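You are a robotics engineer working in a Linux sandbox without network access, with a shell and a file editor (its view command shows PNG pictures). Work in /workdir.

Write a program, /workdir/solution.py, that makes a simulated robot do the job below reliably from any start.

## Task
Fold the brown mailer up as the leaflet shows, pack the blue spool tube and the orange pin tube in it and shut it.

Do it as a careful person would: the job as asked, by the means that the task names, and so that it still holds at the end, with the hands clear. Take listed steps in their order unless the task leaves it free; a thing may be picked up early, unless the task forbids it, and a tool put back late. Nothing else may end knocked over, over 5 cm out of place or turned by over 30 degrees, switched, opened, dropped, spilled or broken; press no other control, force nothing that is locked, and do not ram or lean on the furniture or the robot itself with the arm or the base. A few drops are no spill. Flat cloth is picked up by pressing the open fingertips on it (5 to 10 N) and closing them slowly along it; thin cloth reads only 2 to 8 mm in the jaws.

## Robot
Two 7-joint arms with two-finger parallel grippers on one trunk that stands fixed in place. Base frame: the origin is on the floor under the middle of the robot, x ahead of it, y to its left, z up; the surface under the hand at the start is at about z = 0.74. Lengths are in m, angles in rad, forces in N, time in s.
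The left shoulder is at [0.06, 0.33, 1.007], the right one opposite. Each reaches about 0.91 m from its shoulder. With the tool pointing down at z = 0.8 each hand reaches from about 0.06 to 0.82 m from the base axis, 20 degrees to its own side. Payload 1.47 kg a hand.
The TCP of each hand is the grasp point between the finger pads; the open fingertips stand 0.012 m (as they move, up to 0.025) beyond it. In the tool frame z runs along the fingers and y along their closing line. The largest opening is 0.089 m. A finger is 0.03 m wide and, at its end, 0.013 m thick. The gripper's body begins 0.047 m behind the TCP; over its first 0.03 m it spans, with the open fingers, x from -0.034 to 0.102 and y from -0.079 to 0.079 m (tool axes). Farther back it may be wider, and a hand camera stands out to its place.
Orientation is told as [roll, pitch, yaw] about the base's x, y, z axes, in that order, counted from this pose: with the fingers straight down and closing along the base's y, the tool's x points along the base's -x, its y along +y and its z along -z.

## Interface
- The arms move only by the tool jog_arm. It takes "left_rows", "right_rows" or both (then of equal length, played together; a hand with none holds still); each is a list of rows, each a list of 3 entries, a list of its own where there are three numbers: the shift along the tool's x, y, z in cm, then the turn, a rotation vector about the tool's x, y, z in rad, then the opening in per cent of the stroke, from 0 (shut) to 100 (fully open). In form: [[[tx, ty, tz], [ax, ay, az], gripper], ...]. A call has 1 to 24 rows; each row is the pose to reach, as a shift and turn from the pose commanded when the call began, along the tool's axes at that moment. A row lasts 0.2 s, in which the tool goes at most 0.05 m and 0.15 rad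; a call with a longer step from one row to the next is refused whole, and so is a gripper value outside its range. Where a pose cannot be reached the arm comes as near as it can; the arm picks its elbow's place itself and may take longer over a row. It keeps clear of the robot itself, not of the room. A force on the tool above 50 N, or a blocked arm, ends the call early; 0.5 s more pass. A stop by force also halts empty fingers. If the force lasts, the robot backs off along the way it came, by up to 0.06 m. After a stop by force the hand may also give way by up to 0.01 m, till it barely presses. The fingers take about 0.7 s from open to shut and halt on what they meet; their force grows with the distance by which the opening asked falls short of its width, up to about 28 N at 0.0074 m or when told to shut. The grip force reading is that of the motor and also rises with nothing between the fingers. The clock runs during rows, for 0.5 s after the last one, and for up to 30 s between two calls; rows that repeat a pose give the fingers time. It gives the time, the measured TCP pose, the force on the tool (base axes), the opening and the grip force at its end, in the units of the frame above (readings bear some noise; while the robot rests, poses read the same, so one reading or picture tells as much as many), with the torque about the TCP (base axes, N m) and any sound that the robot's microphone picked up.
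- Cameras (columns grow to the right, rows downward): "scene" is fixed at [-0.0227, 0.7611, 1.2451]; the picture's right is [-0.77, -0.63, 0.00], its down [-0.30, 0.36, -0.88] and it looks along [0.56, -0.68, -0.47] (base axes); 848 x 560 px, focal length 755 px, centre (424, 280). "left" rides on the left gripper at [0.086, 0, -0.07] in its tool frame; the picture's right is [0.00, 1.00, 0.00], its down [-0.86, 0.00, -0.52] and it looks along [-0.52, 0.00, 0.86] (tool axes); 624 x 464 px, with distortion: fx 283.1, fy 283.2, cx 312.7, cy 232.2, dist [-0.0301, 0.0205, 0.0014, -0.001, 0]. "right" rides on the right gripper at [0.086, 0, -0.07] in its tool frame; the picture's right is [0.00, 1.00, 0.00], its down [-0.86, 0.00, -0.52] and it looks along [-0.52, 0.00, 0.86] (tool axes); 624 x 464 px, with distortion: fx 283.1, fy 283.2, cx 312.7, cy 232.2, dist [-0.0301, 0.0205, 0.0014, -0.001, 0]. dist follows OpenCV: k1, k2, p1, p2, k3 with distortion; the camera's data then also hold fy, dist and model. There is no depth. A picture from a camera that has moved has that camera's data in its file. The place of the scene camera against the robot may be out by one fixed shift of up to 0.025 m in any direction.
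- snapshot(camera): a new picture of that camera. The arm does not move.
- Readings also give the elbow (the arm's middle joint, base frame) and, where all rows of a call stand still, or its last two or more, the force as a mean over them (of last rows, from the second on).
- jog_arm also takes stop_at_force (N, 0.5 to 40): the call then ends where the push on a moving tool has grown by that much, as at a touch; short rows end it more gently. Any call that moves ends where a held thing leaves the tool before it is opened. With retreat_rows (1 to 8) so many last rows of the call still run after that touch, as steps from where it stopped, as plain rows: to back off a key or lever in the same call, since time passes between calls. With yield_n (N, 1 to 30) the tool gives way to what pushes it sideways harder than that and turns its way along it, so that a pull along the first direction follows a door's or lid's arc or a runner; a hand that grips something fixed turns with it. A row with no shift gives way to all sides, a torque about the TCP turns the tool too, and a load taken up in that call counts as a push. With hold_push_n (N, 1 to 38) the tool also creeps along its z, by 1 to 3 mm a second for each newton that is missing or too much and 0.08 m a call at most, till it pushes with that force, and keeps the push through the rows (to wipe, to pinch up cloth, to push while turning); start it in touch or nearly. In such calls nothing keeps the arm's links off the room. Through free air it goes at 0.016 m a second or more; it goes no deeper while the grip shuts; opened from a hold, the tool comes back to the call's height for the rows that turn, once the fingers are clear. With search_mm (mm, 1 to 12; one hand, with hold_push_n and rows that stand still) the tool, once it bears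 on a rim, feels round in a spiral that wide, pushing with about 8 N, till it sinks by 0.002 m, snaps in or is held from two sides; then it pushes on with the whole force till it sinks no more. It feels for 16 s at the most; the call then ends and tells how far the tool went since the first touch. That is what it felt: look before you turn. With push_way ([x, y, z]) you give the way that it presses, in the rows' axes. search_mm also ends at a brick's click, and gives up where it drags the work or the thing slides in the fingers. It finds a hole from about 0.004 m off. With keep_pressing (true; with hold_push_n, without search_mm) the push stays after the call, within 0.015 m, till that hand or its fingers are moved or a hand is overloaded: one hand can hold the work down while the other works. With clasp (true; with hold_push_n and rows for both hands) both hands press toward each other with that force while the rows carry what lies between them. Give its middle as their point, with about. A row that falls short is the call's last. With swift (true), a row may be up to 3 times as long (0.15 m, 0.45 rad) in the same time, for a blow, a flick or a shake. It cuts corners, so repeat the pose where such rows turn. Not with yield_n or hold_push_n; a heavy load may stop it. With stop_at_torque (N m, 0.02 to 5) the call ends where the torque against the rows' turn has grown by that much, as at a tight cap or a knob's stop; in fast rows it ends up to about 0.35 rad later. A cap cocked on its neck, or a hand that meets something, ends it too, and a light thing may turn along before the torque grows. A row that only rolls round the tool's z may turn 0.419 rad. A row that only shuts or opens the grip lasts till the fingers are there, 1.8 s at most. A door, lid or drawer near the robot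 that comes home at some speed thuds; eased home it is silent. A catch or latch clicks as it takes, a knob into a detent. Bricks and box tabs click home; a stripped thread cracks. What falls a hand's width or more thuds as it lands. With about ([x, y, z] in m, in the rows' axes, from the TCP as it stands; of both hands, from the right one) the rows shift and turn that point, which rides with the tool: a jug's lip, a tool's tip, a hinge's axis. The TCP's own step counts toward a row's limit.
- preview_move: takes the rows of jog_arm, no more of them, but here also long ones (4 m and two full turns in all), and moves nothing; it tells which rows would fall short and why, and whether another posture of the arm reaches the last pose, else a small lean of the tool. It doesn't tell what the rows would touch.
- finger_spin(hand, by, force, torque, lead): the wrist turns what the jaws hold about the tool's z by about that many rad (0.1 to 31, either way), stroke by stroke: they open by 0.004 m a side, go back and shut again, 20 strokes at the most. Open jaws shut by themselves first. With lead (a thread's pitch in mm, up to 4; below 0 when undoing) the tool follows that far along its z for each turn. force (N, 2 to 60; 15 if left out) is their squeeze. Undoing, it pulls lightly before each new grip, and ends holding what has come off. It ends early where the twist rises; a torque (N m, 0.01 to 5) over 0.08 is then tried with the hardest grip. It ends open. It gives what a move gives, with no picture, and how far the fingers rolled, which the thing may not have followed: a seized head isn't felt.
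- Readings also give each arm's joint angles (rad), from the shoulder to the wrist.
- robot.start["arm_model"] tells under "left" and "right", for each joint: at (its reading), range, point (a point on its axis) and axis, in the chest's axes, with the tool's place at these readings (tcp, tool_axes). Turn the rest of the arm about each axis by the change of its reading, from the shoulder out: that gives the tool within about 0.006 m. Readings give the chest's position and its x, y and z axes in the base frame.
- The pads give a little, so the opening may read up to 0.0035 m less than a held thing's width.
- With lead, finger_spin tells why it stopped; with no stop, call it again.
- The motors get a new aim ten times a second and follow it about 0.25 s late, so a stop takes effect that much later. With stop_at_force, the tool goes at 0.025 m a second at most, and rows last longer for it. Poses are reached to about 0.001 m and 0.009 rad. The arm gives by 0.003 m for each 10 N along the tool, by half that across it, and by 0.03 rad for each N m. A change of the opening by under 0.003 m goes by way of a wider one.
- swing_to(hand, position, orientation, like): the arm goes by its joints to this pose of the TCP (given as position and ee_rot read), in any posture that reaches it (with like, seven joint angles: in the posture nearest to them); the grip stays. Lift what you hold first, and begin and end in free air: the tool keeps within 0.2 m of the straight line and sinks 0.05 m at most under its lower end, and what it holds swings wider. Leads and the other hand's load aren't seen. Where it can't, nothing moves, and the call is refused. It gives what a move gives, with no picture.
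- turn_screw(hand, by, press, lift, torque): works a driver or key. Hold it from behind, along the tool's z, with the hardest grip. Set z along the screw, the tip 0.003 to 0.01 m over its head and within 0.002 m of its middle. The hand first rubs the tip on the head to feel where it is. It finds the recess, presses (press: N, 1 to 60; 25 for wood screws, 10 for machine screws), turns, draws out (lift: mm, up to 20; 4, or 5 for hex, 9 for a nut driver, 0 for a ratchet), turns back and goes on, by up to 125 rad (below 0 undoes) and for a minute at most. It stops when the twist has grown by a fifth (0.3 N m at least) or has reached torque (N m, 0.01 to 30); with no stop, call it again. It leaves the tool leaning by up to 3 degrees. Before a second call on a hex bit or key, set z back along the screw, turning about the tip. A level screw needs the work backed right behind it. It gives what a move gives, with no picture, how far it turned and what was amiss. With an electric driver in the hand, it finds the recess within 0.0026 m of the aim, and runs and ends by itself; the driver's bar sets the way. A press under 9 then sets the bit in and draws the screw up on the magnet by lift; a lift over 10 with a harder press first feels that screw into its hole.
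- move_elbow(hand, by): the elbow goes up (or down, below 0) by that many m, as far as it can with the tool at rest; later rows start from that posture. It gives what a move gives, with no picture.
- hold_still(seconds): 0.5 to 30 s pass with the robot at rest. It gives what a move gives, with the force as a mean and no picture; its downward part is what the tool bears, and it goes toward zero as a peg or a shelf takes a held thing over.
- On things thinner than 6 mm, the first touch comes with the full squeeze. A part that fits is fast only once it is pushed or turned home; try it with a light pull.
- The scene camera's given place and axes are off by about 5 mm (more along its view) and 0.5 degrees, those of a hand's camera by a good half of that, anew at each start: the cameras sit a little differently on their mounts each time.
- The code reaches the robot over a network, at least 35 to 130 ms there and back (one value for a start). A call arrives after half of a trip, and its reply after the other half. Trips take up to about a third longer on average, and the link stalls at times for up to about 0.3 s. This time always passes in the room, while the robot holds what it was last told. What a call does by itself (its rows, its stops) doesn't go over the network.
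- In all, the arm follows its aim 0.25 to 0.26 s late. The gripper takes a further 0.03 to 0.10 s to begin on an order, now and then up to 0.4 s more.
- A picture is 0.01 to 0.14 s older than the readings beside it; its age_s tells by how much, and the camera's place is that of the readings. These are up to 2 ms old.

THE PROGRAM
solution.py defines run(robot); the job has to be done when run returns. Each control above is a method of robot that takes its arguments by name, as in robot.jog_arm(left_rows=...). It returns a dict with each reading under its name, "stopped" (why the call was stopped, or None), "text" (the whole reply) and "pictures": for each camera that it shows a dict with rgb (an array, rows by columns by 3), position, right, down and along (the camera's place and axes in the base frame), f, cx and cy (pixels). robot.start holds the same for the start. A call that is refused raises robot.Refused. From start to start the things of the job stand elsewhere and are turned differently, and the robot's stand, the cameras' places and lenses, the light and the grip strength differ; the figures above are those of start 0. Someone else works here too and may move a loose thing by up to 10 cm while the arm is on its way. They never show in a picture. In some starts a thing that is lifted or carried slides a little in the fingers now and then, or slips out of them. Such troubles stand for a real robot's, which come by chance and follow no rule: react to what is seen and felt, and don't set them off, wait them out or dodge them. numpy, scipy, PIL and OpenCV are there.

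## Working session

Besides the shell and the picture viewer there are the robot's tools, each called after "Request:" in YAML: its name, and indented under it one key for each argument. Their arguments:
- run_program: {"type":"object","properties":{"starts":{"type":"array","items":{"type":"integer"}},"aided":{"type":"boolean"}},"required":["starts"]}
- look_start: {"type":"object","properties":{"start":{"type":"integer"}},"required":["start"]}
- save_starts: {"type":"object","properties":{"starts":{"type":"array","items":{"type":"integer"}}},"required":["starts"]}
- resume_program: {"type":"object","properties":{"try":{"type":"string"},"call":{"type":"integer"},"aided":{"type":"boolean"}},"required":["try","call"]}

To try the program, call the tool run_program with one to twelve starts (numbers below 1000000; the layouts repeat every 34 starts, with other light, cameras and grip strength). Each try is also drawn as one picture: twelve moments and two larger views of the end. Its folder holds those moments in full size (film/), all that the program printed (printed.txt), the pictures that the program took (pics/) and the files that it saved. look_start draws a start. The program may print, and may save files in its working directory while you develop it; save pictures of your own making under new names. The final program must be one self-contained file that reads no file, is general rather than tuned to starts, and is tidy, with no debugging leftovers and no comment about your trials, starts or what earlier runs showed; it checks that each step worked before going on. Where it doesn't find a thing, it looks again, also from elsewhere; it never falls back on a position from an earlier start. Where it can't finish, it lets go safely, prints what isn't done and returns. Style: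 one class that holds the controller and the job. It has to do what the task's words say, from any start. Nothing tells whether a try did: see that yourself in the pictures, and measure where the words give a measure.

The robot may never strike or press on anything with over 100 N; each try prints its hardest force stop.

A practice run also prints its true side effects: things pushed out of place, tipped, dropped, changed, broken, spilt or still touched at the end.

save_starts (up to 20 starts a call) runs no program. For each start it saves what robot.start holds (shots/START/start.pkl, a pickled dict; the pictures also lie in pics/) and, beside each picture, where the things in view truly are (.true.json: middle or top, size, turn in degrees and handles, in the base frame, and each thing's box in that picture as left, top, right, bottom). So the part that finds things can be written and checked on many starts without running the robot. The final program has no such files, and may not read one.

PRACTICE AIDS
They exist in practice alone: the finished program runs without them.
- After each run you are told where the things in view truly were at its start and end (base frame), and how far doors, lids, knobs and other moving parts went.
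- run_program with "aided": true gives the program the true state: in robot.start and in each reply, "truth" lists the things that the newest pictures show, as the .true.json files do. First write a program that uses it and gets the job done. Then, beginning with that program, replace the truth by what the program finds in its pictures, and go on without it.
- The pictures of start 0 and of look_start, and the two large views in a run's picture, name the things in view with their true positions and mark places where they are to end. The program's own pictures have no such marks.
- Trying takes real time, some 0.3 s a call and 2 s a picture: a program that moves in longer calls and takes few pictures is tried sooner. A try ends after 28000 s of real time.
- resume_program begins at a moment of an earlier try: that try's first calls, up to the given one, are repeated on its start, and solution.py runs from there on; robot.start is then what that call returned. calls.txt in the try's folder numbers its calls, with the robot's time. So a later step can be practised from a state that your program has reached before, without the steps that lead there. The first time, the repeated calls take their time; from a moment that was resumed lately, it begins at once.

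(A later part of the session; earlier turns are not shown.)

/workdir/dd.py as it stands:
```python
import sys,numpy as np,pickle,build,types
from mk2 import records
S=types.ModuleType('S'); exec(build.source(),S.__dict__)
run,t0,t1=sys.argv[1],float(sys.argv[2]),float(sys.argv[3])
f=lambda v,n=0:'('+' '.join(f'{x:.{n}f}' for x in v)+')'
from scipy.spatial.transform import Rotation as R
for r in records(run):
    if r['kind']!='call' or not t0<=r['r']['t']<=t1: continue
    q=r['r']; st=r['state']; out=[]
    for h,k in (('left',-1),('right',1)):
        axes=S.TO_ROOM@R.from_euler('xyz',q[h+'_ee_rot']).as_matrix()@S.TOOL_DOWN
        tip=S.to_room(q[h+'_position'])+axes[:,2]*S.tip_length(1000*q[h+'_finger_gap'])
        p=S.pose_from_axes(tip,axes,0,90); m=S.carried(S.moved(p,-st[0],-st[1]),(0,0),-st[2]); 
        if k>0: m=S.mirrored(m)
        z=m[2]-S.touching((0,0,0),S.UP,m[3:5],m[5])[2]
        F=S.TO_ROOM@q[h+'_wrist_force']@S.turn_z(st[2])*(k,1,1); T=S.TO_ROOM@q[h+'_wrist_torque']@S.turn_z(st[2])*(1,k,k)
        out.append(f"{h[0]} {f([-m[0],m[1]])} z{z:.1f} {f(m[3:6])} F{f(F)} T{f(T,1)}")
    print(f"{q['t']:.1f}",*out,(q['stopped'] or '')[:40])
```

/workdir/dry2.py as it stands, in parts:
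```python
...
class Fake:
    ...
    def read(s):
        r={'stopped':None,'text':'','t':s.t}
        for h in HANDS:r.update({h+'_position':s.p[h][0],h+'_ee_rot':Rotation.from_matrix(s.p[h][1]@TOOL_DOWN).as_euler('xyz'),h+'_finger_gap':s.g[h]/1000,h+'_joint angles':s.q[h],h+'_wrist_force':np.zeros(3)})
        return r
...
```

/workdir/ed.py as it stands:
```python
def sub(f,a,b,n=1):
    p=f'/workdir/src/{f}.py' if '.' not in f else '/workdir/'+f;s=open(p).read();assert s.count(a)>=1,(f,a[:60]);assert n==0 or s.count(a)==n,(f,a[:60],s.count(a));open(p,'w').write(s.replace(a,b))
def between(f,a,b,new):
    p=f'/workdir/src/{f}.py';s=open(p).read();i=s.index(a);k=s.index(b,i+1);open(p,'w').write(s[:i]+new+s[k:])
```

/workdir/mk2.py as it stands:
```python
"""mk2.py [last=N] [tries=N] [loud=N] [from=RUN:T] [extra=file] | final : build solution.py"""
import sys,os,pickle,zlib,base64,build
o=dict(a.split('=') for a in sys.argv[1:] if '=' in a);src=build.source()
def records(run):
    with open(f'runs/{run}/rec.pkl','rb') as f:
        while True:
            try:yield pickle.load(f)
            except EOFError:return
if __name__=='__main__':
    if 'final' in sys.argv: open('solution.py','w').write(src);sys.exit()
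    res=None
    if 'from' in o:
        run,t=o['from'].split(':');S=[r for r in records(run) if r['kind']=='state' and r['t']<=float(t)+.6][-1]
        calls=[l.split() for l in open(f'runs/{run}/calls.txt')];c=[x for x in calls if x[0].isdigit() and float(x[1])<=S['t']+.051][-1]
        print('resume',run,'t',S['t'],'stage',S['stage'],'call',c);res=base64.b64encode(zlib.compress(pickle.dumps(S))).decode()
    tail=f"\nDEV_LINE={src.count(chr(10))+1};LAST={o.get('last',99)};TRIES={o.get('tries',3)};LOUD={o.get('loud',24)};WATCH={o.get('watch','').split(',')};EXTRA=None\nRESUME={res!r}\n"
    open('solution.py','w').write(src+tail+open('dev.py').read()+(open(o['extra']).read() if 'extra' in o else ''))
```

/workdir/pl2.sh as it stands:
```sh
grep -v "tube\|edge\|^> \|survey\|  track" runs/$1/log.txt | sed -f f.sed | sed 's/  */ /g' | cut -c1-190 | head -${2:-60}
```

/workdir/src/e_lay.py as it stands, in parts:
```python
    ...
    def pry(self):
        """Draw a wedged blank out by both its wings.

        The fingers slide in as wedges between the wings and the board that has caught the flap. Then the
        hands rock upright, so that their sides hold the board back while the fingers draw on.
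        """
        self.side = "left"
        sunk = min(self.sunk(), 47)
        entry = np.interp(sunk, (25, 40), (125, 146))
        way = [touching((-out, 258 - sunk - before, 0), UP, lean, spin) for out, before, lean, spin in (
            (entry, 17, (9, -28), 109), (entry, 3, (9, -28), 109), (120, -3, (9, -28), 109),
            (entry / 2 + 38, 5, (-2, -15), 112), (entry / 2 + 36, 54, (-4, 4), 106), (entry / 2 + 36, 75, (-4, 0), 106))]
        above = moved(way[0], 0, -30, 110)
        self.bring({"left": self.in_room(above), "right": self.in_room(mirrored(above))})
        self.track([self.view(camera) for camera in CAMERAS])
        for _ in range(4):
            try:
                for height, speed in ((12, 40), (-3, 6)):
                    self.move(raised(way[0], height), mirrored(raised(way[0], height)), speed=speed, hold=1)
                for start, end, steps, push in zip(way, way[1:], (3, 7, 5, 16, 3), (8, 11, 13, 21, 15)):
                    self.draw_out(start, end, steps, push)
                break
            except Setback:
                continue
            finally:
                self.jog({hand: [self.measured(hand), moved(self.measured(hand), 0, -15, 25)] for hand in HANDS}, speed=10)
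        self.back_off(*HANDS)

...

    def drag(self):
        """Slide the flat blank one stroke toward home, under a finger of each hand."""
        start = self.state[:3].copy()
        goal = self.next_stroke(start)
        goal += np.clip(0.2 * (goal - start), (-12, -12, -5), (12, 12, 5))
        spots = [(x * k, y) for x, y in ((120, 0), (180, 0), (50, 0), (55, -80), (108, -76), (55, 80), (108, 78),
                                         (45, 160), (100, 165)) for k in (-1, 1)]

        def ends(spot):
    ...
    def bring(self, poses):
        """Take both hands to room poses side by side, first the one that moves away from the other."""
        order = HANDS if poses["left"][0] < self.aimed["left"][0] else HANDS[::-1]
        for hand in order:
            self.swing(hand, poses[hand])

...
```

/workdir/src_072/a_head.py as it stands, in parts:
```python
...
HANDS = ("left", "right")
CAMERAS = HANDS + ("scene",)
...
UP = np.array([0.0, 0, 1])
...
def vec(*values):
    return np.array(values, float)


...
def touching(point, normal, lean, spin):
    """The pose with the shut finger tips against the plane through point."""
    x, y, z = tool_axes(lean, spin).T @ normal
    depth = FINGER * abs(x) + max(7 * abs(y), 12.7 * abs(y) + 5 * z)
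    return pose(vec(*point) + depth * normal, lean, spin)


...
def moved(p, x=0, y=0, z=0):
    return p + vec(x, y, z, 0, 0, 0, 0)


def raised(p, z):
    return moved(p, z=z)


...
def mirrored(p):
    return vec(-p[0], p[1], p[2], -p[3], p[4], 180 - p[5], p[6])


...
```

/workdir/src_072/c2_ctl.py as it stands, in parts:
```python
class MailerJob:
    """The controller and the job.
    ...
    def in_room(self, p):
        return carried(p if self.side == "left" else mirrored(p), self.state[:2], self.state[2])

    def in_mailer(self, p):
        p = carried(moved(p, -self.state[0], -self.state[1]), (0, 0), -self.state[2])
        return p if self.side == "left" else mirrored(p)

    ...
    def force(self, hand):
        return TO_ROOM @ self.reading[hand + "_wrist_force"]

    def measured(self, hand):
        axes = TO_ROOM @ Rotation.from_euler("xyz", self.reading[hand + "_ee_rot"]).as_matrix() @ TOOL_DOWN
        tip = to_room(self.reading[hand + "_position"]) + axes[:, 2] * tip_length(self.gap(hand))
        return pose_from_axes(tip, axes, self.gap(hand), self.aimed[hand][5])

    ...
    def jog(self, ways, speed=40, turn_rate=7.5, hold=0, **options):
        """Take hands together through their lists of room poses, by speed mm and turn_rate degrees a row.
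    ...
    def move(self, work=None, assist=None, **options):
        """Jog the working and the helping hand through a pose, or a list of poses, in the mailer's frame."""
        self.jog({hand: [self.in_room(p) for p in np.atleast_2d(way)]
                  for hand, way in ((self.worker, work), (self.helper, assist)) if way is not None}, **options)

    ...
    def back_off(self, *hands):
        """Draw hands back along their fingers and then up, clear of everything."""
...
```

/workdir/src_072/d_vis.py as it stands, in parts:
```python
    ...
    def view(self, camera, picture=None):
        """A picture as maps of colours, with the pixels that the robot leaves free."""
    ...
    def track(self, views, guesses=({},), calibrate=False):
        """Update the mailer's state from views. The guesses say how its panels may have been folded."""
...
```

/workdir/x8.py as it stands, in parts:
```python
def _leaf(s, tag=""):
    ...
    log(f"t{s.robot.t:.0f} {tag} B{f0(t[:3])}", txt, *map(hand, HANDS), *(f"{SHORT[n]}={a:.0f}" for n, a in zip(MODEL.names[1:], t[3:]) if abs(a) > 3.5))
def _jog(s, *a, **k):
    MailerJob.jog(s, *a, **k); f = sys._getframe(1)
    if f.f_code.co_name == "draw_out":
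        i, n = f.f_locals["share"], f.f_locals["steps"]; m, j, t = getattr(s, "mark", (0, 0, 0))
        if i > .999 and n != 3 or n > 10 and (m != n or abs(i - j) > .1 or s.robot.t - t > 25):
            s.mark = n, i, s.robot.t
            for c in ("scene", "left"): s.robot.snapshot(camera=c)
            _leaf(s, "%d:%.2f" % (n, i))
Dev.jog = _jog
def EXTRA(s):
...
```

```bash
cd /workdir; python3 dd.py 073_start0 128 134 | cut -c1-140; python3 dd.py 073_start0 187 190| cut -c1-140; python3 dd.py 073_start0 226 231| cut -c1-140; python3 dd.py 073_start22 120 126| cut -c1-140; echo; python3 dd.py 073_start14 296 345| cut -c1-140 | awk 'NR<10 || NR%3==0'
```

```text
128.5 l (110 182) z-0.2 (-2 -8 112) F(2 7 20) T(1.0 -0.4 0.1) r (111 182) z0.1 (-3 -8 112) F(2 6 18) T(1.4 -0.6 0.1) 
130.2 l (112 178) z-0.0 (-3 -8 105) F(3 2 18) T(2.4 -0.5 -0.4) r (110 179) z-0.2 (-4 -7 105) F(6 4 25) T(1.5 0.1 -0.6) 
131.7 l (111 177) z-0.1 (-2 -7 112) F(5 -1 27) T(1.4 -0.6 0.1) r (108 175) z0.1 (-3 -7 112) F(2 2 20) T(1.9 -0.8 0.1) 
133.3 l (111 181) z2.9 (-3 -10 105) F(3 -1 8) T(1.1 -0.2 -0.1) r (109 179) z1.4 (-4 -9 106) F(2 1 1) T(1.5 -0.3 -0.2) stopped in row 4 (left
187.0 l (110 182) z0.0 (-2 -8 112) F(3 3 20) T(1.0 -0.4 0.1) r (110 180) z-0.0 (-3 -7 112) F(2 6 20) T(1.4 -0.8 0.3) 
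188.8 l (112 178) z-0.2 (-3 -7 105) F(5 5 19) T(0.5 0.0 -0.2) r (111 179) z-0.1 (-4 -7 105) F(3 7 19) T(0.4 -0.1 -0.1) 
189.4 l (111 180) z3.5 (-3 -8 105) F(1 -2 4) T(0.2 -0.0 -0.0) r (110 181) z4.1 (-4 -7 105) F(0 -1 4) T(-0.0 0.0 0.0) stopped in row 1 (left 
226.8 l (111 182) z0.1 (-2 -7 112) F(3 6 17) T(1.5 -0.8 0.2) r (111 182) z-0.1 (-3 -8 112) F(2 5 23) T(1.1 -0.5 0.1) 
228.4 l (111 181) z0.1 (-3 -7 105) F(5 3 20) T(2.0 -0.3 -0.5) r (111 180) z-0.1 (-3 -7 105) F(4 2 22) T(1.3 0.0 -0.4) 
230.0 l (106 175) z3.3 (-3 -5 112) F(3 -2 28) T(0.3 0.3 -0.1) r (111 180) z1.4 (-3 -8 113) F(-0 -3 4) T(0.4 -0.0 0.2) stopped in row 4 (righ
120.0 l (111 183) z-0.3 (-3 -9 106) F(3 4 22) T(0.9 0.3 -0.5) r (110 184) z-0.2 (-4 -9 107) F(0 5 20) T(1.4 -0.1 -0.6) 
121.4 l (111 179) z0.1 (-2 -8 112) F(2 3 21) T(0.9 -0.4 0.1) r (110 180) z-0.3 (-3 -8 113) F(1 5 21) T(1.4 -0.7 0.1) 
123.1 l (112 177) z-0.1 (-3 -8 105) F(5 -1 21) T(1.6 -0.2 -0.2) r (110 177) z0.1 (-4 -7 105) F(0 7 17) T(1.6 -0.5 -0.1) 
124.8 l (109 177) z3.1 (-2 -8 112) F(0 1 2) T(0.6 -0.3 0.1) r (108 177) z4.1 (-3 -7 112) F(1 0 1) T(-0.0 -0.0 0.0) stopped in row 4 (left ha

296.4 l (98 190) z-0.1 (-5 -3 105) F(7 0 21) T(1.8 0.6 -1.3) r (98 190) z0.2 (-5 -4 106) F(7 -2 22) T(2.4 0.6 -1.6) 
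297.8 l (99 190) z-0.1 (-2 -3 110) F(5 6 20) T(1.3 -0.8 0.4) r (99 190) z0.1 (-2 -4 110) F(4 3 20) T(1.9 -1.2 0.7) 
299.1 l (98 190) z-0.1 (-5 -3 106) F(5 0 22) T(1.7 0.7 -1.4) r (98 190) z-0.0 (-5 -4 106) F(4 1 22) T(2.3 0.6 -1.5) 
300.5 l (99 189) z-0.1 (-3 -3 111) F(5 6 19) T(1.3 -0.7 0.3) r (99 190) z-0.2 (-2 -4 109) F(6 4 20) T(2.1 -1.3 0.6) 
301.9 l (98 190) z-0.1 (-5 -3 105) F(6 1 21) T(1.7 0.6 -1.3) r (98 190) z-0.1 (-5 -4 106) F(6 -1 22) T(2.3 0.7 -1.6) 
303.4 l (99 189) z-0.1 (-2 -3 110) F(3 4 22) T(1.3 -0.9 0.5) r (99 189) z-0.1 (-2 -4 110) F(4 3 21) T(2.0 -1.2 0.7) 
304.8 l (97 188) z-0.0 (-5 -2 103) F(4 1 25) T(1.5 -0.1 0.1) r (98 189) z0.0 (-4 -3 104) F(3 3 14) T(0.5 -0.1 -0.2) 
305.4 l (96 189) z2.8 (-5 -3 103) F(1 1 2) T(-0.1 -0.0 0.0) r (98 191) z4.5 (-4 -4 104) F(-1 -1 4) T(-0.0 0.2 0.0) stopped in row 1 (right h
306.9 l (98 174) z24.4 (-4 -2 103) F(-1 0 -0) T(0.0 0.0 -0.0) r (98 174) z26.4 (-4 -3 104) F(-1 -0 -0) T(-0.0 0.0 0.0) 
311.0 l (125 222) z0.4 (9 -27 109) F(2 -4 9) T(-0.2 -0.1 -0.0) r (125 222) z3.4 (9 -28 109) F(1 -4 12) T(-0.1 -0.0 0.0) 
314.5 l (124 234) z0.2 (9 -27 109) F(-2 -6 9) T(-0.2 -0.0 -0.0) r (125 233) z3.2 (9 -28 109) F(1 -1 10) T(-0.0 -0.0 -0.0) 
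318.0 l (124 237) z0.4 (9 -27 109) F(2 -6 12) T(-0.2 -0.1 -0.0) r (122 238) z3.0 (8 -28 109) F(0 1 7) T(-0.1 0.1 0.1) 
321.8 l (126 219) z0.5 (9 -28 109) F(2 -3 9) T(-0.1 -0.1 -0.0) r (124 222) z3.1 (8 -28 109) F(-0 0 8) T(-0.2 0.1 0.0) 
325.3 l (123 231) z0.4 (9 -27 109) F(0 -5 9) T(-0.2 -0.0 0.0) r (125 232) z3.1 (8 -28 109) F(-2 0 8) T(-0.2 0.1 -0.0) 
328.8 l (124 235) z0.4 (9 -27 109) F(1 -7 10) T(-0.2 -0.0 -0.0) r (124 235) z3.4 (9 -28 109) F(2 -5 17) T(-0.1 0.0 0.0) 
332.3 l (126 219) z8.9 (9 -27 109) F(-1 -0 -0) T(-0.0 0.0 0.0) r (126 218) z7.9 (9 -27 109) F(0 1 -0) T(-0.0 -0.0 0.0) 
336.0 l (125 227) z3.0 (9 -28 109) F(2 -0 8) T(-0.0 0.0 -0.0) r (126 226) z3.5 (9 -27 109) F(4 -4 12) T(-0.1 -0.1 0.0) 
339.5 l (125 235) z3.8 (10 -28 109) F(5 -3 11) T(-0.0 -0.2 -0.0) r (125 236) z2.8 (9 -28 110) F(5 1 8) T(-0.1 -0.1 0.1) 
343.6 l (125 221) z24.9 (10 -27 109) F(-0 0 0) T(0.0 -0.0 -0.0) r (125 220) z23.1 (9 -27 110) F(0 0 -0) T(0.0 -0.0 -0.0) 
```

View /workdir/runs/073_start14/film.png

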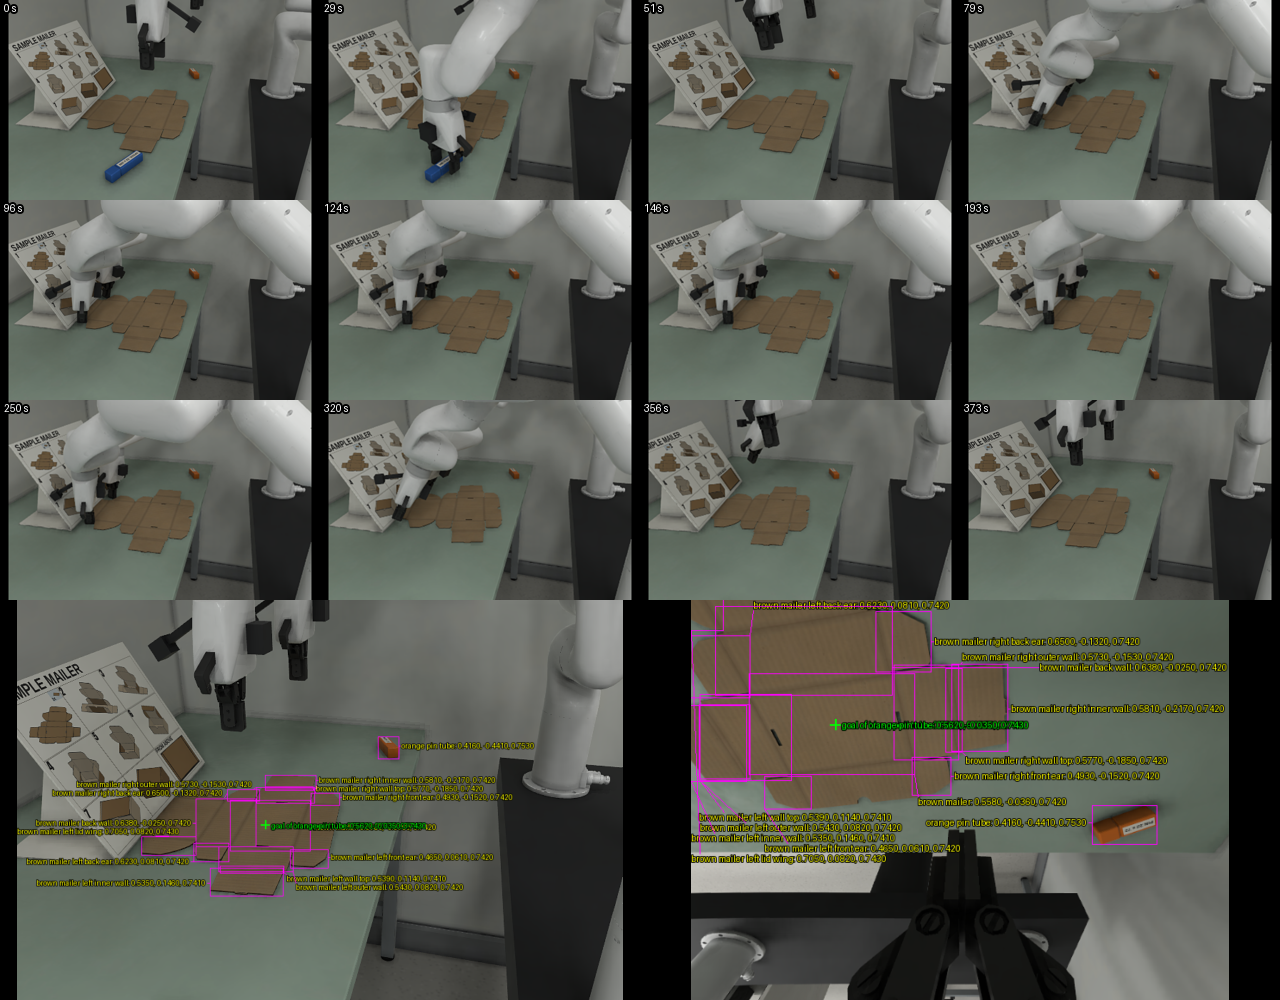

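```bash
cd /workdir; cat > e13.py <<'E'
from ed import *
between('e_lay', '        way = [touching((-out, 258 - sunk - before', '    def drag(self):', '''        way = np.array([touching((-out, 258 - sunk - before, 0), UP, lean, spin) for out, before, lean, spin in (
            (entry, 17, (9, -28), 109), (entry, 3, (9, -28), 109), (120, -3, (9, -28), 109),
            (entry / 2 + 38, 9, (-2, -11), 112), (entry / 2 + 36, 47, (-4, 5), 106), (entry / 2 + 36, 70, (-4, 5), 106))])
        above = moved(way[0], 0, -30, 110)
        self.bring({"left": self.in_room(above), "right": self.in_room(mirrored(above))})
        self.track([self.view(camera) for camera in CAMERAS])
        self.move(raised(way[0], 20), mirrored(raised(way[0], 20)))
        marks, progress, loose = (0, 3, 10, 15, 27, 31), 0, True
        for step in range(300):
            goal = vec(*(np.interp(progress, marks, column) for column in way.T))
            goal[5] += 4 * (progress > 15) * (-1) ** step
            try:
                if loose:
                    self.move([raised(goal, 7), raised(goal, -6)], [mirrored(raised(goal, z)) for z in (7, -6)], speed=10, hold=1)
                else:
                    self.press_toward(goal, np.interp(progress, marks, (8, 9, 12, 18, 20, 20)), 5 if progress > 15 else 12)
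                loose = any(p[2] > touching((0, 0, 1.5), UP, p[3:5], p[5])[2] for p in map(self.measured, HANDS))
            except Setback:
                loose = True
            if loose:
                lean = min(self.in_mailer(self.measured(hand))[4] for hand in HANDS)
                progress = max(0, min(progress - 1.5, np.interp(lean - 2, way[2:5, 4], marks[2:5])))
            elif progress < marks[-1]:
                strain = max(abs(self.reading[hand + "_wrist_torque"][1]) for hand in HANDS)
                progress += np.clip(2.2 - strain, -0.5, 1)
            else:
                break
        self.jog({hand: [self.measured(hand), moved(self.measured(hand), 0, -15, 25)] for hand in HANDS}, speed=10)
        self.back_off(*HANDS)

    def press_toward(self, goal, push, sideways):
        """Take both hands, mirrored and pushing down, to a pose, making up for their give (sideways by so much)."""
        slack, ways = vec(sideways, 14, 40, 0, 0, 0, 0), {}
        for hand, p in zip(HANDS, map(self.in_room, (goal, mirrored(goal)))):
            error = p - self.measured(hand)
            error[2] = 0.55 * (min(self.force(hand)[2], push + 8) - push)
            ways[hand] = [p + np.clip(self.aimed[hand] + 0.7 * error - p, -slack, slack)]
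        self.jog(ways, speed=8, turn_rate=5, hold=1)

''')
s=open('/workdir/x8.py').read()
a=s.index('def _jog'); b=s.index('Dev.jog')
s=s[:a]+'''def _jog(s, *a, **k):
    MailerJob.jog(s, *a, **k); f = sys._getframe(2)
    if f.f_code.co_name == "pry" and "goal" in f.f_locals:
        i, loose = f.f_locals["progress"], f.f_locals["loose"]; j, t = getattr(s, "mark", (0, 0))
        if loose or i > 14.5 and (abs(i - j) > 2.5 or s.robot.t - t > 40):
            s.mark = i, s.robot.t
            for c in ("scene", "left"): s.robot.snapshot(camera=c)
            _leaf(s, "%s%.1f" % ("seat " * loose, i))
'''+s[b:]
open('/workdir/x8.py','w').write(s)
E
PYTHONPATH=. python3 e13.py; python3 mk2.py last=1 extra=x8.py loud=60; grep -n "def moved\|def raised\|def mirrored\|def touching\|^def vec" -A6 src/a_head.py | cut -d- -f2- | head -48
```

```text
53:def vec(*values):
    return np.array(values, float)


def sin(angle):
    return np.sin(np.radians(angle))

-
124:def touching(point, normal, lean, spin):
    """The pose with the shut finger tips against the plane through point."""
    x, y, z = tool_axes(lean, spin).T @ normal
    depth = FINGER * abs(x) + max(7 * abs(y), 12.7 * abs(y) + 5 * z)
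    return pose(vec(*point) + depth * normal, lean, spin)


-
136:def moved(p, x=0, y=0, z=0):
    return p + vec(x, y, z, 0, 0, 0, 0)


140:def raised(p, z):
    return moved(p, z=z)


def opened(p, gap):
    return np.r_[p[:6], gap]

-
154:def mirrored(p):
    return vec(-p[0], p[1], p[2], -p[3], p[4], 180 - p[5], p[6])


158:def mirrored_in_y(p):
    return vec(p[0], -p[1], p[2], p[3], -p[4], 360 - p[5], p[6])


def hook(hinge, length, angle, depth, bite=0, x=35, lean=27):
    """The narrow side of the fingers under the end of a panel that points at the robot.
```

```bash
cd /workdir; cat > e13.py <<'E'
from ed import *
sub('e_lay','self.move([raised(goal, 7), raised(goal, -6)], [mirrored(raised(goal, z)) for z in (7, -6)], speed=10, hold=1)','down = [raised(goal, height) for height in (7, 7, -6)]\n                    self.move(down, list(map(mirrored, down)), speed=10, hold=1)')
E
PYTHONPATH=. python3 e13.py; python3 mk2.py last=1 extra=x8.py loud=60
```

```text
(no output)
```

Request:
run_program:
  starts: [0,14,22]
  aided: true

```text
start 0: the program ran to its end; ended at 169 s after 121 calls; force stops 0; side effects: none; picture: runs/074_start0/film.png
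truly, at the start (base frame, m): brown mailer middle [0.44, 0.126, 0.742], turned -102.0 degrees; blue spool tube middle [0.382, 0.394, 0.753], turned 134.0 degrees; brown mailer inside top [0.444, 0.125, 0.743], turned -102.0 degrees; orange pin tube middle [0.481, -0.125, 0.753], turned 177.0 degrees; brown mailer left inner wall middle [0.478, 0.305, 0.742], turned to 0.1 degrees (shut 90.0, open 0.0); brown mailer left wall top middle [0.471, 0.273, 0.742], turned to -0.2 degrees (shut 90.0, open 0.0); brown mailer right inner wall middle [0.403, -0.053, 0.742], turned to 0.1 degrees (shut 90.0, open 0.0); brown mailer left outer wall middle [0.464, 0.241, 0.742], turned to -0.4 degrees (shut 90.0, open 0.0); brown mailer right wall top middle [0.409, -0.022, 0.742], turned to 0.1 degrees (shut 90.0, open 0.0); brown mailer right back ear middle [0.496, 0.004, 0.742], turned to 0.8 degrees (shut 90.0, open 0.0); brown mailer right outer wall middle [0.416, 0.01, 0.741], turned to 0.4 degrees (shut 90.0, open 0.0); brown mailer left front ear middle [0.384, 0.247, 0.742], turned to -0.0 degrees (shut 90.0, open 0.0); brown mailer left back ear middle [0.54, 0.215, 0.742], turned to -0.0 degrees (shut 90.0, open 0.0); brown mailer right lid wing middle [0.577, -0.004, 0.742], turned to 0.5 degrees (shut 90.0, open 0.0); brown mailer right front ear middle [0.34, 0.037, 0.742], turned to 0.6 degrees (shut 90.0, open 0.0); brown mailer back wall middle [0.52, 0.109, 0.742], turned to -0.0 degrees (shut 90.0, open 0.0)
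truly, at the end (base frame, m): brown mailer middle [0.391, 0.104, 0.742], turned -95.0 degrees; blue spool tube middle [0.432, 0.426, 0.753], turned 180.0 degrees; brown mailer inside top [0.395, 0.104, 0.743], turned -95.0 degrees; orange pin tube middle [0.481, -0.345, 0.753], turned 179.0 degrees; brown mailer right back ear middle [0.461, -0.01, 0.742], turned to 0.3 degrees (shut 90.0, open 0.0); brown mailer left back ear middle [0.48, 0.204, 0.742], turned to 0.3 degrees (shut 90.0, open 0.0); brown mailer right lid wing middle [0.542, -0.008, 0.742], turned to -0.0 degrees (shut 90.0, open 0.0); brown mailer left wall top middle [0.405, 0.255, 0.742], turned to 0.1 degrees (shut 90.0, open 0.0); brown mailer left inner wall middle [0.408, 0.287, 0.742], turned to 0.1 degrees (shut 90.0, open 0.0); brown mailer left outer wall middle [0.402, 0.222, 0.742], turned to 0.0 degrees (shut 90.0, open 0.0); brown mailer right wall top middle [0.377, -0.046, 0.742], turned to 0.0 degrees (shut 90.0, open 0.0); brown mailer right outer wall middle [0.38, -0.013, 0.742], turned to 0.0 degrees (shut 90.0, open 0.0); brown mailer left lid wing middle [0.56, 0.188, 0.742], turned to -0.0 degrees (shut 90.0, open 0.0); brown mailer right inner wall middle [0.374, -0.078, 0.742], turned to 0.1 degrees (shut 90.0, open 0.0); brown mailer back wall middle [0.472, 0.097, 0.742], turned to 0.0 degrees (shut 90.0, open 0.0); brown mailer lid middle [0.551, 0.09, 0.742], turned to -0.0 degrees (shut 90.0, open 0.0)
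truly, parts that move: brown mailer left inner wall turns from 90 (shut) to 0 (open) degrees: 0.1 at the start, 0.1 to 0.3 on the way, 0.1 at the end; brown mailer left wall top turns from 90 (shut) to 0 (open) degrees: -0.2 at the start, -0.3 to 0.1 on the way, 0.1 at the end; brown mailer right inner wall turns from 90 (shut) to 0 (open) degrees: 0.1 at the start, 0 to 0.3 on the way, 0.1 at the end; brown mailer left outer wall turns from 90 (shut) to 0 (open) degrees: -0.4 at the start, -0.6 to 0.2 on the way, 0 at the end; brown mailer right wall top turns from 90 (shut) to 0 (open) degrees: 0.1 at the start, -0.1 to 0.1 on the way, 0 at the end; brown mailer right back ear turns from 90 (shut) to 0 (open) degrees: 0.8 at the start, 0.3 to 0.8 on the way, 0.3 at the end; brown mailer right outer wall turns from 90 (shut) to 0 (open) degrees: 0.4 at the start, -0.3 to 0.5 on the way, 0 at the end; brown mailer left front ear turns from 90 (shut) to 0 (open) degrees: -0 at the start, -0 to 0.1 on the way, 0.1 at the end

start 14: the program ran to its end; ended at 326 s after 270 calls; force stops 0; side effects: none; picture: runs/074_start14/film.png
truly, at the start (base frame, m): brown mailer middle [0.492, -0.027, 0.742], turned -88.0 degrees; blue spool tube middle [0.482, 0.264, 0.753], turned 66.0 degrees; brown mailer inside top [0.496, -0.027, 0.744], turned -88.0 degrees; orange pin tube middle [0.416, -0.441, 0.753], turned 117.0 degrees; brown mailer left inner wall middle [0.485, 0.155, 0.742], turned to 0.1 degrees (shut 90.0, open 0.0); brown mailer left wall top middle [0.487, 0.123, 0.742], turned to 0.1 degrees (shut 90.0, open 0.0); brown mailer left front ear middle [0.409, 0.077, 0.742], turned to 1.2 degrees (shut 90.0, open 0.0); brown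 mailer left outer wall middle [0.488, 0.09, 0.742], turned to 0.8 degrees (shut 90.0, open 0.0); brown mailer left back ear middle [0.568, 0.083, 0.742], turned to 0.6 degrees (shut 90.0, open 0.0); brown mailer front wall middle [0.412, -0.031, 0.742], turned to -0.0 degrees (shut 90.0, open 0.0); brown mailer left lid wing middle [0.649, 0.077, 0.742], turned to 0.6 degrees (shut 90.0, open 0.0); brown mailer back wall middle [0.574, -0.024, 0.742], turned to -0.0 degrees (shut 90.0, open 0.0); brown mailer right front ear middle [0.417, -0.138, 0.743], turned to -0.0 degrees (shut 90.0, open 0.0); brown mailer right inner wall middle [0.5, -0.21, 0.744], turned to -0.0 degrees (shut 90.0, open 0.0); brown mailer right wall top middle [0.498, -0.178, 0.743], turned to -0.1 degrees (shut 90.0, open 0.0); brown mailer right outer wall middle [0.497, -0.145, 0.743], turned to -0.4 degrees (shut 90.0, open 0.0)
truly, at the end (base frame, m): brown mailer middle [0.444, -0.031, 0.742], turned -88.0 degrees; blue spool tube middle [0.479, 0.425, 0.753], turned -180.0 degrees; brown mailer inside top [0.448, -0.031, 0.743], turned -88.0 degrees; orange pin tube middle [0.416, -0.441, 0.753], turned 117.0 degrees; brown mailer right wall top middle [0.45, -0.182, 0.742], turned to 0.3 degrees (shut 90.0, open 0.0); brown mailer right inner wall middle [0.452, -0.214, 0.742], turned to 0.3 degrees (shut 90.0, open 0.0); brown mailer left wall top middle [0.438, 0.119, 0.742], turned to -0.0 degrees (shut 90.0, open 0.0); brown mailer right outer wall middle [0.449, -0.149, 0.742], turned to 0.1 degrees (shut 90.0, open 0.0); brown mailer left outer wall middle [0.439, 0.087, 0.742], turned to 0.0 degrees (shut 90.0, open 0.0); brown mailer left back ear middle [0.519, 0.079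, 0.742], turned to 0.3 degrees (shut 90.0, open 0.0); brown mailer left inner wall middle [0.436, 0.151, 0.742], turned to -0.0 degrees (shut 90.0, open 0.0); brown mailer right back ear middle [0.528, -0.135, 0.742], turned to 0.6 degrees (shut 90.0, open 0.0); brown mailer right front ear middle [0.369, -0.142, 0.742], turned to 0.6 degrees (shut 90.0, open 0.0); brown mailer left front ear middle [0.36, 0.073, 0.742], turned to 0.3 degrees (shut 90.0, open 0.0); brown mailer left lid wing middle [0.6, 0.074, 0.742], turned to 0.0 degrees (shut 90.0, open 0.0); brown mailer right lid wing middle [0.609, -0.123, 0.742], turned to 0.0 degrees (shut 90.0, open 0.0)
truly, parts that move: brown mailer left inner wall turns from 90 (shut) to 0 (open) degrees: 0.1 at the start, -0 to 0.1 on the way, -0 at the end; brown mailer left wall top turns from 90 (shut) to 0 (open) degrees: 0.1 at the start, 0 to 0.2 on the way, -0 at the end; brown mailer left front ear turns from 90 (shut) to 0 (open) degrees: 1.2 at the start, 0.3 to 1.2 on the way, 0.3 at the end; brown mailer left outer wall turns from 90 (shut) to 0 (open) degrees: 0.8 at the start, -0.1 to 0.8 on the way, 0 at the end; brown mailer left back ear turns from 90 (shut) to 0 (open) degrees: 0.6 at the start, 0.3 to 0.8 on the way, 0.3 at the end; brown mailer front wall turns from 90 (shut) to 0 (open) degrees: -0 at the start, -0 to 0.1 on the way, 0.1 at the end; brown mailer left lid wing turns from 90 (shut) to 0 (open) degrees: 0.6 at the start, -0.5 to 2 on the way, 0 at the end; brown mailer back wall turns from 90 (shut) to 0 (open) degrees: -0 at the start, -0.4 to 0.3 on the way, -0 at the end

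start 22: the program ran to its end; ended at 551 s after 459 calls; force stops 2, the hardest at 50 N; side effects: none; picture: runs/074_start22/film.png
truly, at the start (base frame, m): brown mailer middle [0.474, 0.183, 0.742], turned -119.0 degrees; blue spool tube middle [0.413, 0.409, 0.753], turned -59.0 degrees; brown mailer inside top [0.477, 0.181, 0.744], turned -119.0 degrees; orange pin tube middle [0.483, -0.335, 0.753], turned -20.0 degrees; brown mailer right back ear middle [0.491, 0.051, 0.742], turned to 0.9 degrees (shut 90.0, open 0.0); brown mailer right lid wing middle [0.566, 0.019, 0.742], turned to 0.6 degrees (shut 90.0, open 0.0); brown mailer right inner wall middle [0.385, 0.023, 0.742], turned to 0.1 degrees (shut 90.0, open 0.0); brown mailer right wall top middle [0.4, 0.051, 0.742], turned to 0.1 degrees (shut 90.0, open 0.0); brown mailer right outer wall middle [0.416, 0.08, 0.742], turned to 0.7 degrees (shut 90.0, open 0.0); brown mailer back wall middle [0.545, 0.144, 0.742], turned to -0.0 degrees (shut 90.0, open 0.0); brown mailer lid middle [0.614, 0.105, 0.743], turned to 0.2 degrees (shut 90.0, open 0.0); brown mailer right front ear middle [0.352, 0.128, 0.742], turned to 0.8 degrees (shut 90.0, open 0.0); brown mailer tuck flap middle [0.68, 0.069, 0.744], turned to 1.7 degrees (shut 90.0, open 0.0); brown mailer front wall middle [0.403, 0.222, 0.742], turned to -0.0 degrees (shut 90.0, open 0.0); leaflet middle [0.782, 0.045, 0.873], turned -101.0 degrees; brown mailer left front ear middle [0.456, 0.316, 0.743], turned to -0.0 degrees (shut 90.0, open 0.0)
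truly, at the end (base frame, m): brown mailer middle [0.553, 0.113, 0.742], turned -104.0 degrees; blue spool tube middle [0.477, 0.446, 0.753], turned 0.0 degrees; brown mailer inside top [0.556, 0.112, 0.743], turned -104.0 degrees; orange pin tube middle [0.498, -0.345, 0.753], turned 0.0 degrees; brown mailer left wall top middle [0.588, 0.26, 0.741], turned to -0.1 degrees (shut 90.0, open 0.0); brown mailer right wall top middle [0.517, -0.033, 0.742], turned to -0.1 degrees (shut 90.0, open 0.0); brown mailer left outer wall middle [0.581, 0.228, 0.742], turned to -0.2 degrees (shut 90.0, open 0.0); brown mailer right outer wall middle [0.525, -0.001, 0.742], turned to 0.1 degrees (shut 90.0, open 0.0); brown mailer left inner wall middle [0.596, 0.291, 0.741], turned to 0.2 degrees (shut 90.0, open 0.0); brown mailer right inner wall middle [0.509, -0.064, 0.742], turned to 0.2 degrees (shut 90.0, open 0.0); brown mailer left front ear middle [0.501, 0.237, 0.742], turned to 0.3 degrees (shut 90.0, open 0.0); brown mailer right back ear middle [0.604, -0.01, 0.742], turned to 0.6 degrees (shut 90.0, open 0.0); brown mailer right front ear middle [0.45, 0.028, 0.742], turned to 0.1 degrees (shut 90.0, open 0.0); brown mailer left back ear middle [0.655, 0.199, 0.742], turned to 0.2 degrees (shut 90.0, open 0.0); brown mailer right lid wing middle [0.685, -0.021, 0.742], turned to -1.0 degrees (shut 90.0, open 0.0); brown mailer back wall middle [0.631, 0.094, 0.742], turned to 0.4 degrees (shut 90.0, open 0.0)
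truly, parts that move: brown mailer right back ear turns from 90 (shut) to 0 (open) degrees: 0.9 at the start, -0.4 to 2.6 on the way, 0.6 at the end; brown mailer right lid wing turns from 90 (shut) to 0 (open) degrees: 0.6 at the start, -4.4 to 4.8 on the way, -1 at the end; brown mailer right inner wall turns from 90 (shut) to 0 (open) degrees: 0.1 at the start, -0.2 to 0.3 on the way, 0.2 at the end; brown mailer right wall top turns from 90 (shut) to 0 (open) degrees: 0.1 at the start, -0.3 to 0.2 on the way, -0.1 at the end; brown mailer right outer wall turns from 90 (shut) to 0 (open) degrees: 0.7 at the start, -1 to 0.9 on the way, 0.1 at the end; brown mailer back wall turns from 90 (shut) to 0 (open) degrees: -0 at the start, -1.2 to 0.6 on the way, 0.4 at the end; brown mailer lid turns from 90 (shut) to 0 (open) degrees: 0.2 at the start, -1 to 2.3 on the way, 0.7 at the end; brown mailer right front ear turns from 90 (shut) to 0 (open) degrees: 0.8 at the start, 0.1 to 0.9 on the way, 0.1 at the end
```

```bash
cd /workdir; for s in 0 14; do sh pl2.sh 074_start$s 20 | cut -c1-140; done; sh pl2.sh 074_start22 22 | cut -c1-140; sh pl2.sh 074_start22 500 | tail -3 | cut -c1-140
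```

```text
t22 start B(-123 456 -11) lF(1 -0 -1) T0.0 (149 -5) z219.8 a-0 rF(0 -0 0) T0.0 (145 53) z219.7 a0
PRY sunk 46 askew -0.3
t111 15.0 B(-97 457 -5) L(-31 771 -5) fl 40 40 lF(5 5 13) T0.1 (114 208) z-0.1 a-12 rF(7 1 15) T0.1 (111 209) z0.2 a-12
t115 18.0 B(-99 447 -5) L(-32 764 -5) fl 37 37 lF(3 5 17) T0.7 (109 209) z0.1 a-10 rF(2 7 16) T0.9 (107 210) z-0.0 a-10
t119 20.9 B(-100 439 -5) L(-32 764 -5) fl 29 29 lF(6 0 18) T2.0 (112 208) z-0.1 a-7 rF(6 -1 22) T2.0 (111 209) z0.1 a-8 lw=7 rw=7
t126 23.6 B(-101 430 -5) L(-32 766 -5) fl 18 18 lF(5 1 18) T1.8 (111 208) z-0.1 a-3 rF(6 -1 22) T1.6 (111 209) z-0.2 a-4 lw=7 rw=6
t132 26.4 B(-103 409 -6) L(-33 773 -5) fl -9 -11 lF(5 7 21) T0.4 (114 218) z-0.2 a2 rF(3 2 22) T0.6 (107 223) z-0.3 a1
t136 29.4 B(-102 405 -6) L(-33 775 -5) fl -15 -17 lF(-1 12 18) T0.5 (111 208) z-0.1 a2 rF(-1 11 18) T0.5 (103 212) z-0.3 a2
t168 after sunk -35 B(-104 391 -5) lF(-0 0 0) T0.0 (158 76) z220.1 a-0 rF(-0 1 0) T0.0 (141 102) z220.2 a0
FREE
== end t=168 real=263
t16 start B(27 492 2) lF(-0 -1 0) T0.0 (148 2) z219.8 a-0 rF(-0 1 -0) T0.0 (151 -7) z220.2 a0
PRY sunk 22 askew 1.1
t86 15.0 B(23 507 2) L(70 841 2) fl 26 26 lF(7 4 13) T0.0 (99 214) z-0.1 a-12 rF(7 4 14) T0.0 (107 214) z-0.1 a-12
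t89 18.0 B(28 499 3) L(70 833 3) fl 27 27 lF(3 9 15) T0.2 (96 214) z-0.0 a-9 rF(3 10 16) T0.0 (102 212) z-0.2 a-8
t93 21.0 B(28 492 2) L(72 826 3) fl 28 26 lF(4 4 18) T1.7 (101 212) z0.1 a-8 rF(2 6 17) T1.5 (100 213) z0.1 a-7
t134 23.0 B(29 483 3) L(72 820 3) fl 24 24 lF(7 3 20) T2.0 (97 213) z0.1 a-6 rF(7 5 19) T1.9 (103 210) z0.2 a-5
t175 23.8 B(29 480 3) L(72 820 2) fl 19 21 lF(10 -6 22) T2.6 (96 213) z-0.1 a-5 rF(8 -1 20) T2.4 (102 211) z-0.1 a-5
t216 23.7 B(29 480 3) L(71 821 2) fl 18 20 lF(6 3 19) T1.7 (96 213) z-0.0 a-4 rF(7 1 20) T2.0 (102 210) z-0.0 a-4
t257 23.7 B(28 479 3) L(70 822 1) fl 14 18 lF(7 -3 22) T1.7 (94 214) z-0.0 a-4 rF(8 -4 20) T2.3 (103 211) z-0.0 a-5 rw=-4
t290 26.4 B(28 467 2) L(70 834 2) fl -7 -7 lF(2 4 20) T0.6 (98 216) z-0.1 a1 rF(5 0 22) T0.5 (101 217) z-0.1 a2
t294 29.4 B(28 457 2) L(70 835 2) fl -18 -18 lF(-0 11 20) T0.5 (97 213) z-0.1 a2 rF(1 10 19) T0.5 (98 212) z-0.2 a3
t325 after sunk -38 B(31 444 2) lF(-1 -1 0) T0.0 (146 41) z219.5 a0 rF(-0 0 0) T0.0 (152 30) z220.1 a0
FREE
== end t=325 real=504
t18 start B(-182 483 -30) lF(-1 0 -1) T0.0 (74 -47) z219.7 a-0 rF(1 -1 -0) T0.0 (185 103) z219.7 a0
 SETBACK the grip missed
PRY sunk 46 askew 0.7
t123 15.0 B(-119 481 -12) L(-47 791 -13) fl 39 41 lF(7 2 16) T0.1 (111 209) z0.2 a-12 rF(7 4 14) T0.1 (115 207) z0.2 a-12
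t127 18.0 B(-124 470 -13) L(-49 784 -13) fl 36 36 lF(2 4 16) T0.7 (107 210) z0.1 a-9 rF(2 6 13) T0.8 (109 210) z-0.1 a-10
t131 20.7 B(-124 463 -13) L(-50 784 -13) fl 29 29 lF(4 6 18) T0.6 (113 208) z0.1 a-7 rF(0 1 18) T1.9 (110 209) z-0.2 a-8 tuck=4
 133 pry:1017 lF(-1 1 3) g0.0 rF(-1 1 1) g0.0 row 1 (right hand): 50 N 
t162 15.1 B(-119 483 -5) L(-73 797 -13) fl 32 47 lF(6 6 9) T0.3 (85 217) z0.4 a-11 rF(13 -6 22) T0.1 (137 187) z0.6 a-12 tuck=5
t165 18.1 B(-111 479 -2) L(-76 794 -12) fl 30 49 lF(7 7 14) T1.7 (82 218) z0.9 a-9 rF(9 -4 18) T0.9 (136 177) z0.1 a-10 tuck=5 rw=-4
t171 20.8 B(-104 473 1) L(-80 791 -12) fl 23 48 lF(8 3 21) T1.7 (80 218) z0.7 a-6 rF(11 -0 17) T1.2 (138 167) z0.2 a-7 tuck=5 rw=-4
t222 15.0 B(-89 556 -10) lF(4 4 11) T0.0 (118 134) z-0.0 a-10 rF(6 4 17) T0.0 (104 125) z0.0 a-13
t226 18.0 B(-99 551 -13) lF(-1 9 15) T0.0 (114 126) z-0.2 a-7 rF(-1 8 14) T0.1 (103 125) z0.2 a-9
 229 press_toward:1041 lF(0 0 -0) g0.0 rF(-1 1 0) g0.0 row 1 (left hand): 50 N 
t236 21.2 B(-102 543 -14) lF(1 5 13) T0.3 (116 120) z0.1 a-4 rF(4 2 19) T0.2 (105 127) z1.3 a-5
t259 15.3 B(-109 562 -14) lF(2 6 14) T0.0 (106 124) z0.1 a-11 rF(4 5 14) T0.0 (114 129) z-0.0 a-12
t263 18.3 B(-106 553 -13) lF(2 7 18) T0.0 (109 123) z0.0 a-8 rF(1 7 15) T0.1 (111 126) z0.1 a-8
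t267 21.3 B(-108 546 -12) lF(2 5 16) T0.2 (108 123) z0.6 a-4 rF(-1 8 18) T0.1 (114 121) z0.0 a-5
t294 15.5 B(-95 556 -10) lF(3 2 12) T0.0 (112 133) z0.1 a-11 rF(4 5 12) T0.0 (109 125) z-0.1 a-12
t298 18.5 B(-101 550 -12) lF(-0 4 18) T0.0 (111 128) z-0.1 a-7 rF(-1 8 15) T0.0 (107 124) z0.1 a-8
t302 21.5 B(-102 542 -12) lF(-1 6 18) T0.2 (112 125) z-0.1 a-4 rF(6 3 26) T0.4 (108 122) z0.5 a-5
t328 14.8 B(-107 564 -14) lF(3 6 12) T0.0 (110 124) z-0.1 a-12 rF(3 6 12) T0.1 (114 128) z0.1 a-13
t332 17.8 B(-103 555 -13) lF(2 9 15) T0.0 (109 122) z-0.0 a-8 rF(1 7 18) T0.1 (108 123) z-0.0 a-9
t501 24.3 B(-109 537 -12) lF(5 1 27) T0.1 (107 122) z2.1 a0 rF(2 7 16) T0.4 (114 121) z0.2 a-1
t551 after sunk 49 B(-113 553 -14) lF(-1 1 0) T0.0 (148 -37) z219.9 a0 rF(-0 -1 0) T0.0 (143 35) z220.6 a-0
== end t=551 real=1075
```

```bash
cd /workdir; cp -r src src_074; python3 dd.py 074_start22 128 162 | cut -c1-128 | sed 's/ T([^)]*)//g'
```

```text
128.4 l (110 192) z0.1 (-3 -9 107) F(2 2 18) r (109 192) z-0.0 (-4 -9 107) F(3 2 21) 
129.6 l (109 190) z-0.1 (-2 -8 113) F(1 4 15) r (109 188) z0.2 (-3 -8 113) F(0 5 16) 
130.8 l (112 188) z0.1 (-3 -7 106) F(4 6 18) r (111 187) z-0.2 (-3 -7 106) F(0 1 18) 
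132.2 l (110 184) z-0.2 (-2 -7 113) F(3 -10 29) r (108 181) z3.2 (-3 -6 113) F(11 -5 46) 
132.8 l (111 187) z1.2 (-2 -8 113) F(1 1 3) r (107 181) z4.1 (-3 -5 113) F(-1 1 1) stopped in 
134.9 l (111 204) z-0.1 (-2 -10 116) F(2 -1 8) r (109 202) z3.6 (-3 -11 116) F(4 -6 19) 
136.7 l (113 205) z0.1 (1 -15 111) F(0 -5 11) r (111 207) z3.8 (1 -16 111) F(7 -8 27) 
138.5 l (116 209) z0.1 (4 -20 110) F(-1 -3 11) r (114 210) z3.8 (4 -21 110) F(7 -9 28) 
140.2 l (119 213) z0.3 (7 -25 109) F(1 -6 10) r (116 214) z4.2 (7 -26 110) F(-0 1 6) 
142.0 l (123 213) z0.3 (9 -27 109) F(2 -4 11) r (120 214) z4.2 (8 -29 109) F(5 -8 24) 
143.8 l (128 212) z0.5 (9 -27 109) F(0 -3 10) r (127 213) z3.4 (9 -29 109) F(4 -3 20) 
145.6 l (134 211) z0.4 (9 -27 109) F(1 -6 11) r (133 212) z3.0 (9 -29 109) F(1 -1 10) 
147.4 l (140 209) z0.3 (9 -27 109) F(0 -5 11) r (139 211) z1.1 (8 -28 109) F(4 -3 14) 
148.4 l (140 210) z0.2 (9 -27 109) F(3 -6 13) r (137 212) z1.3 (9 -29 109) F(1 0 6) 
149.4 l (137 213) z0.3 (9 -27 109) F(5 -3 9) r (135 212) z0.6 (9 -28 109) F(4 -1 9) 
150.4 l (132 214) z0.4 (9 -27 109) F(5 0 9) r (132 214) z0.5 (9 -28 109) F(4 -0 10) 
151.3 l (126 216) z1.0 (9 -28 109) F(9 -3 23) r (130 214) z0.3 (9 -28 109) F(8 -1 10) 
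152.3 l (122 215) z3.6 (9 -28 109) F(1 1 8) r (125 215) z0.5 (9 -29 109) F(8 -3 16) 
154.3 l (128 215) z0.5 (9 -28 109) F(4 -3 17) r (126 214) z1.0 (9 -29 109) F(3 1 8) 
155.3 l (126 214) z0.8 (9 -27 109) F(2 2 6) r (126 215) z0.4 (9 -28 109) F(5 -5 16) 
156.2 l (125 214) z0.3 (9 -27 109) F(5 0 10) r (124 216) z0.7 (9 -28 109) F(5 -2 13) 
157.2 l (120 214) z1.2 (7 -24 110) F(3 1 8) r (123 215) z0.8 (7 -25 110) F(4 3 7) 
158.2 l (120 212) z0.8 (5 -21 111) F(7 4 9) r (120 214) z0.3 (5 -22 111) F(10 0 13) 
159.2 l (118 210) z0.3 (3 -17 111) F(8 1 11) r (115 211) z0.3 (3 -18 111) F(9 3 11) 
160.2 l (116 208) z0.3 (0 -15 112) F(10 4 12) r (114 207) z0.3 (0 -15 112) F(11 1 14) 
161.6 l (113 204) z0.4 (-2 -11 116) F(6 6 9) r (111 203) z0.6 (-2 -12 116) F(14 -4 22) 
```

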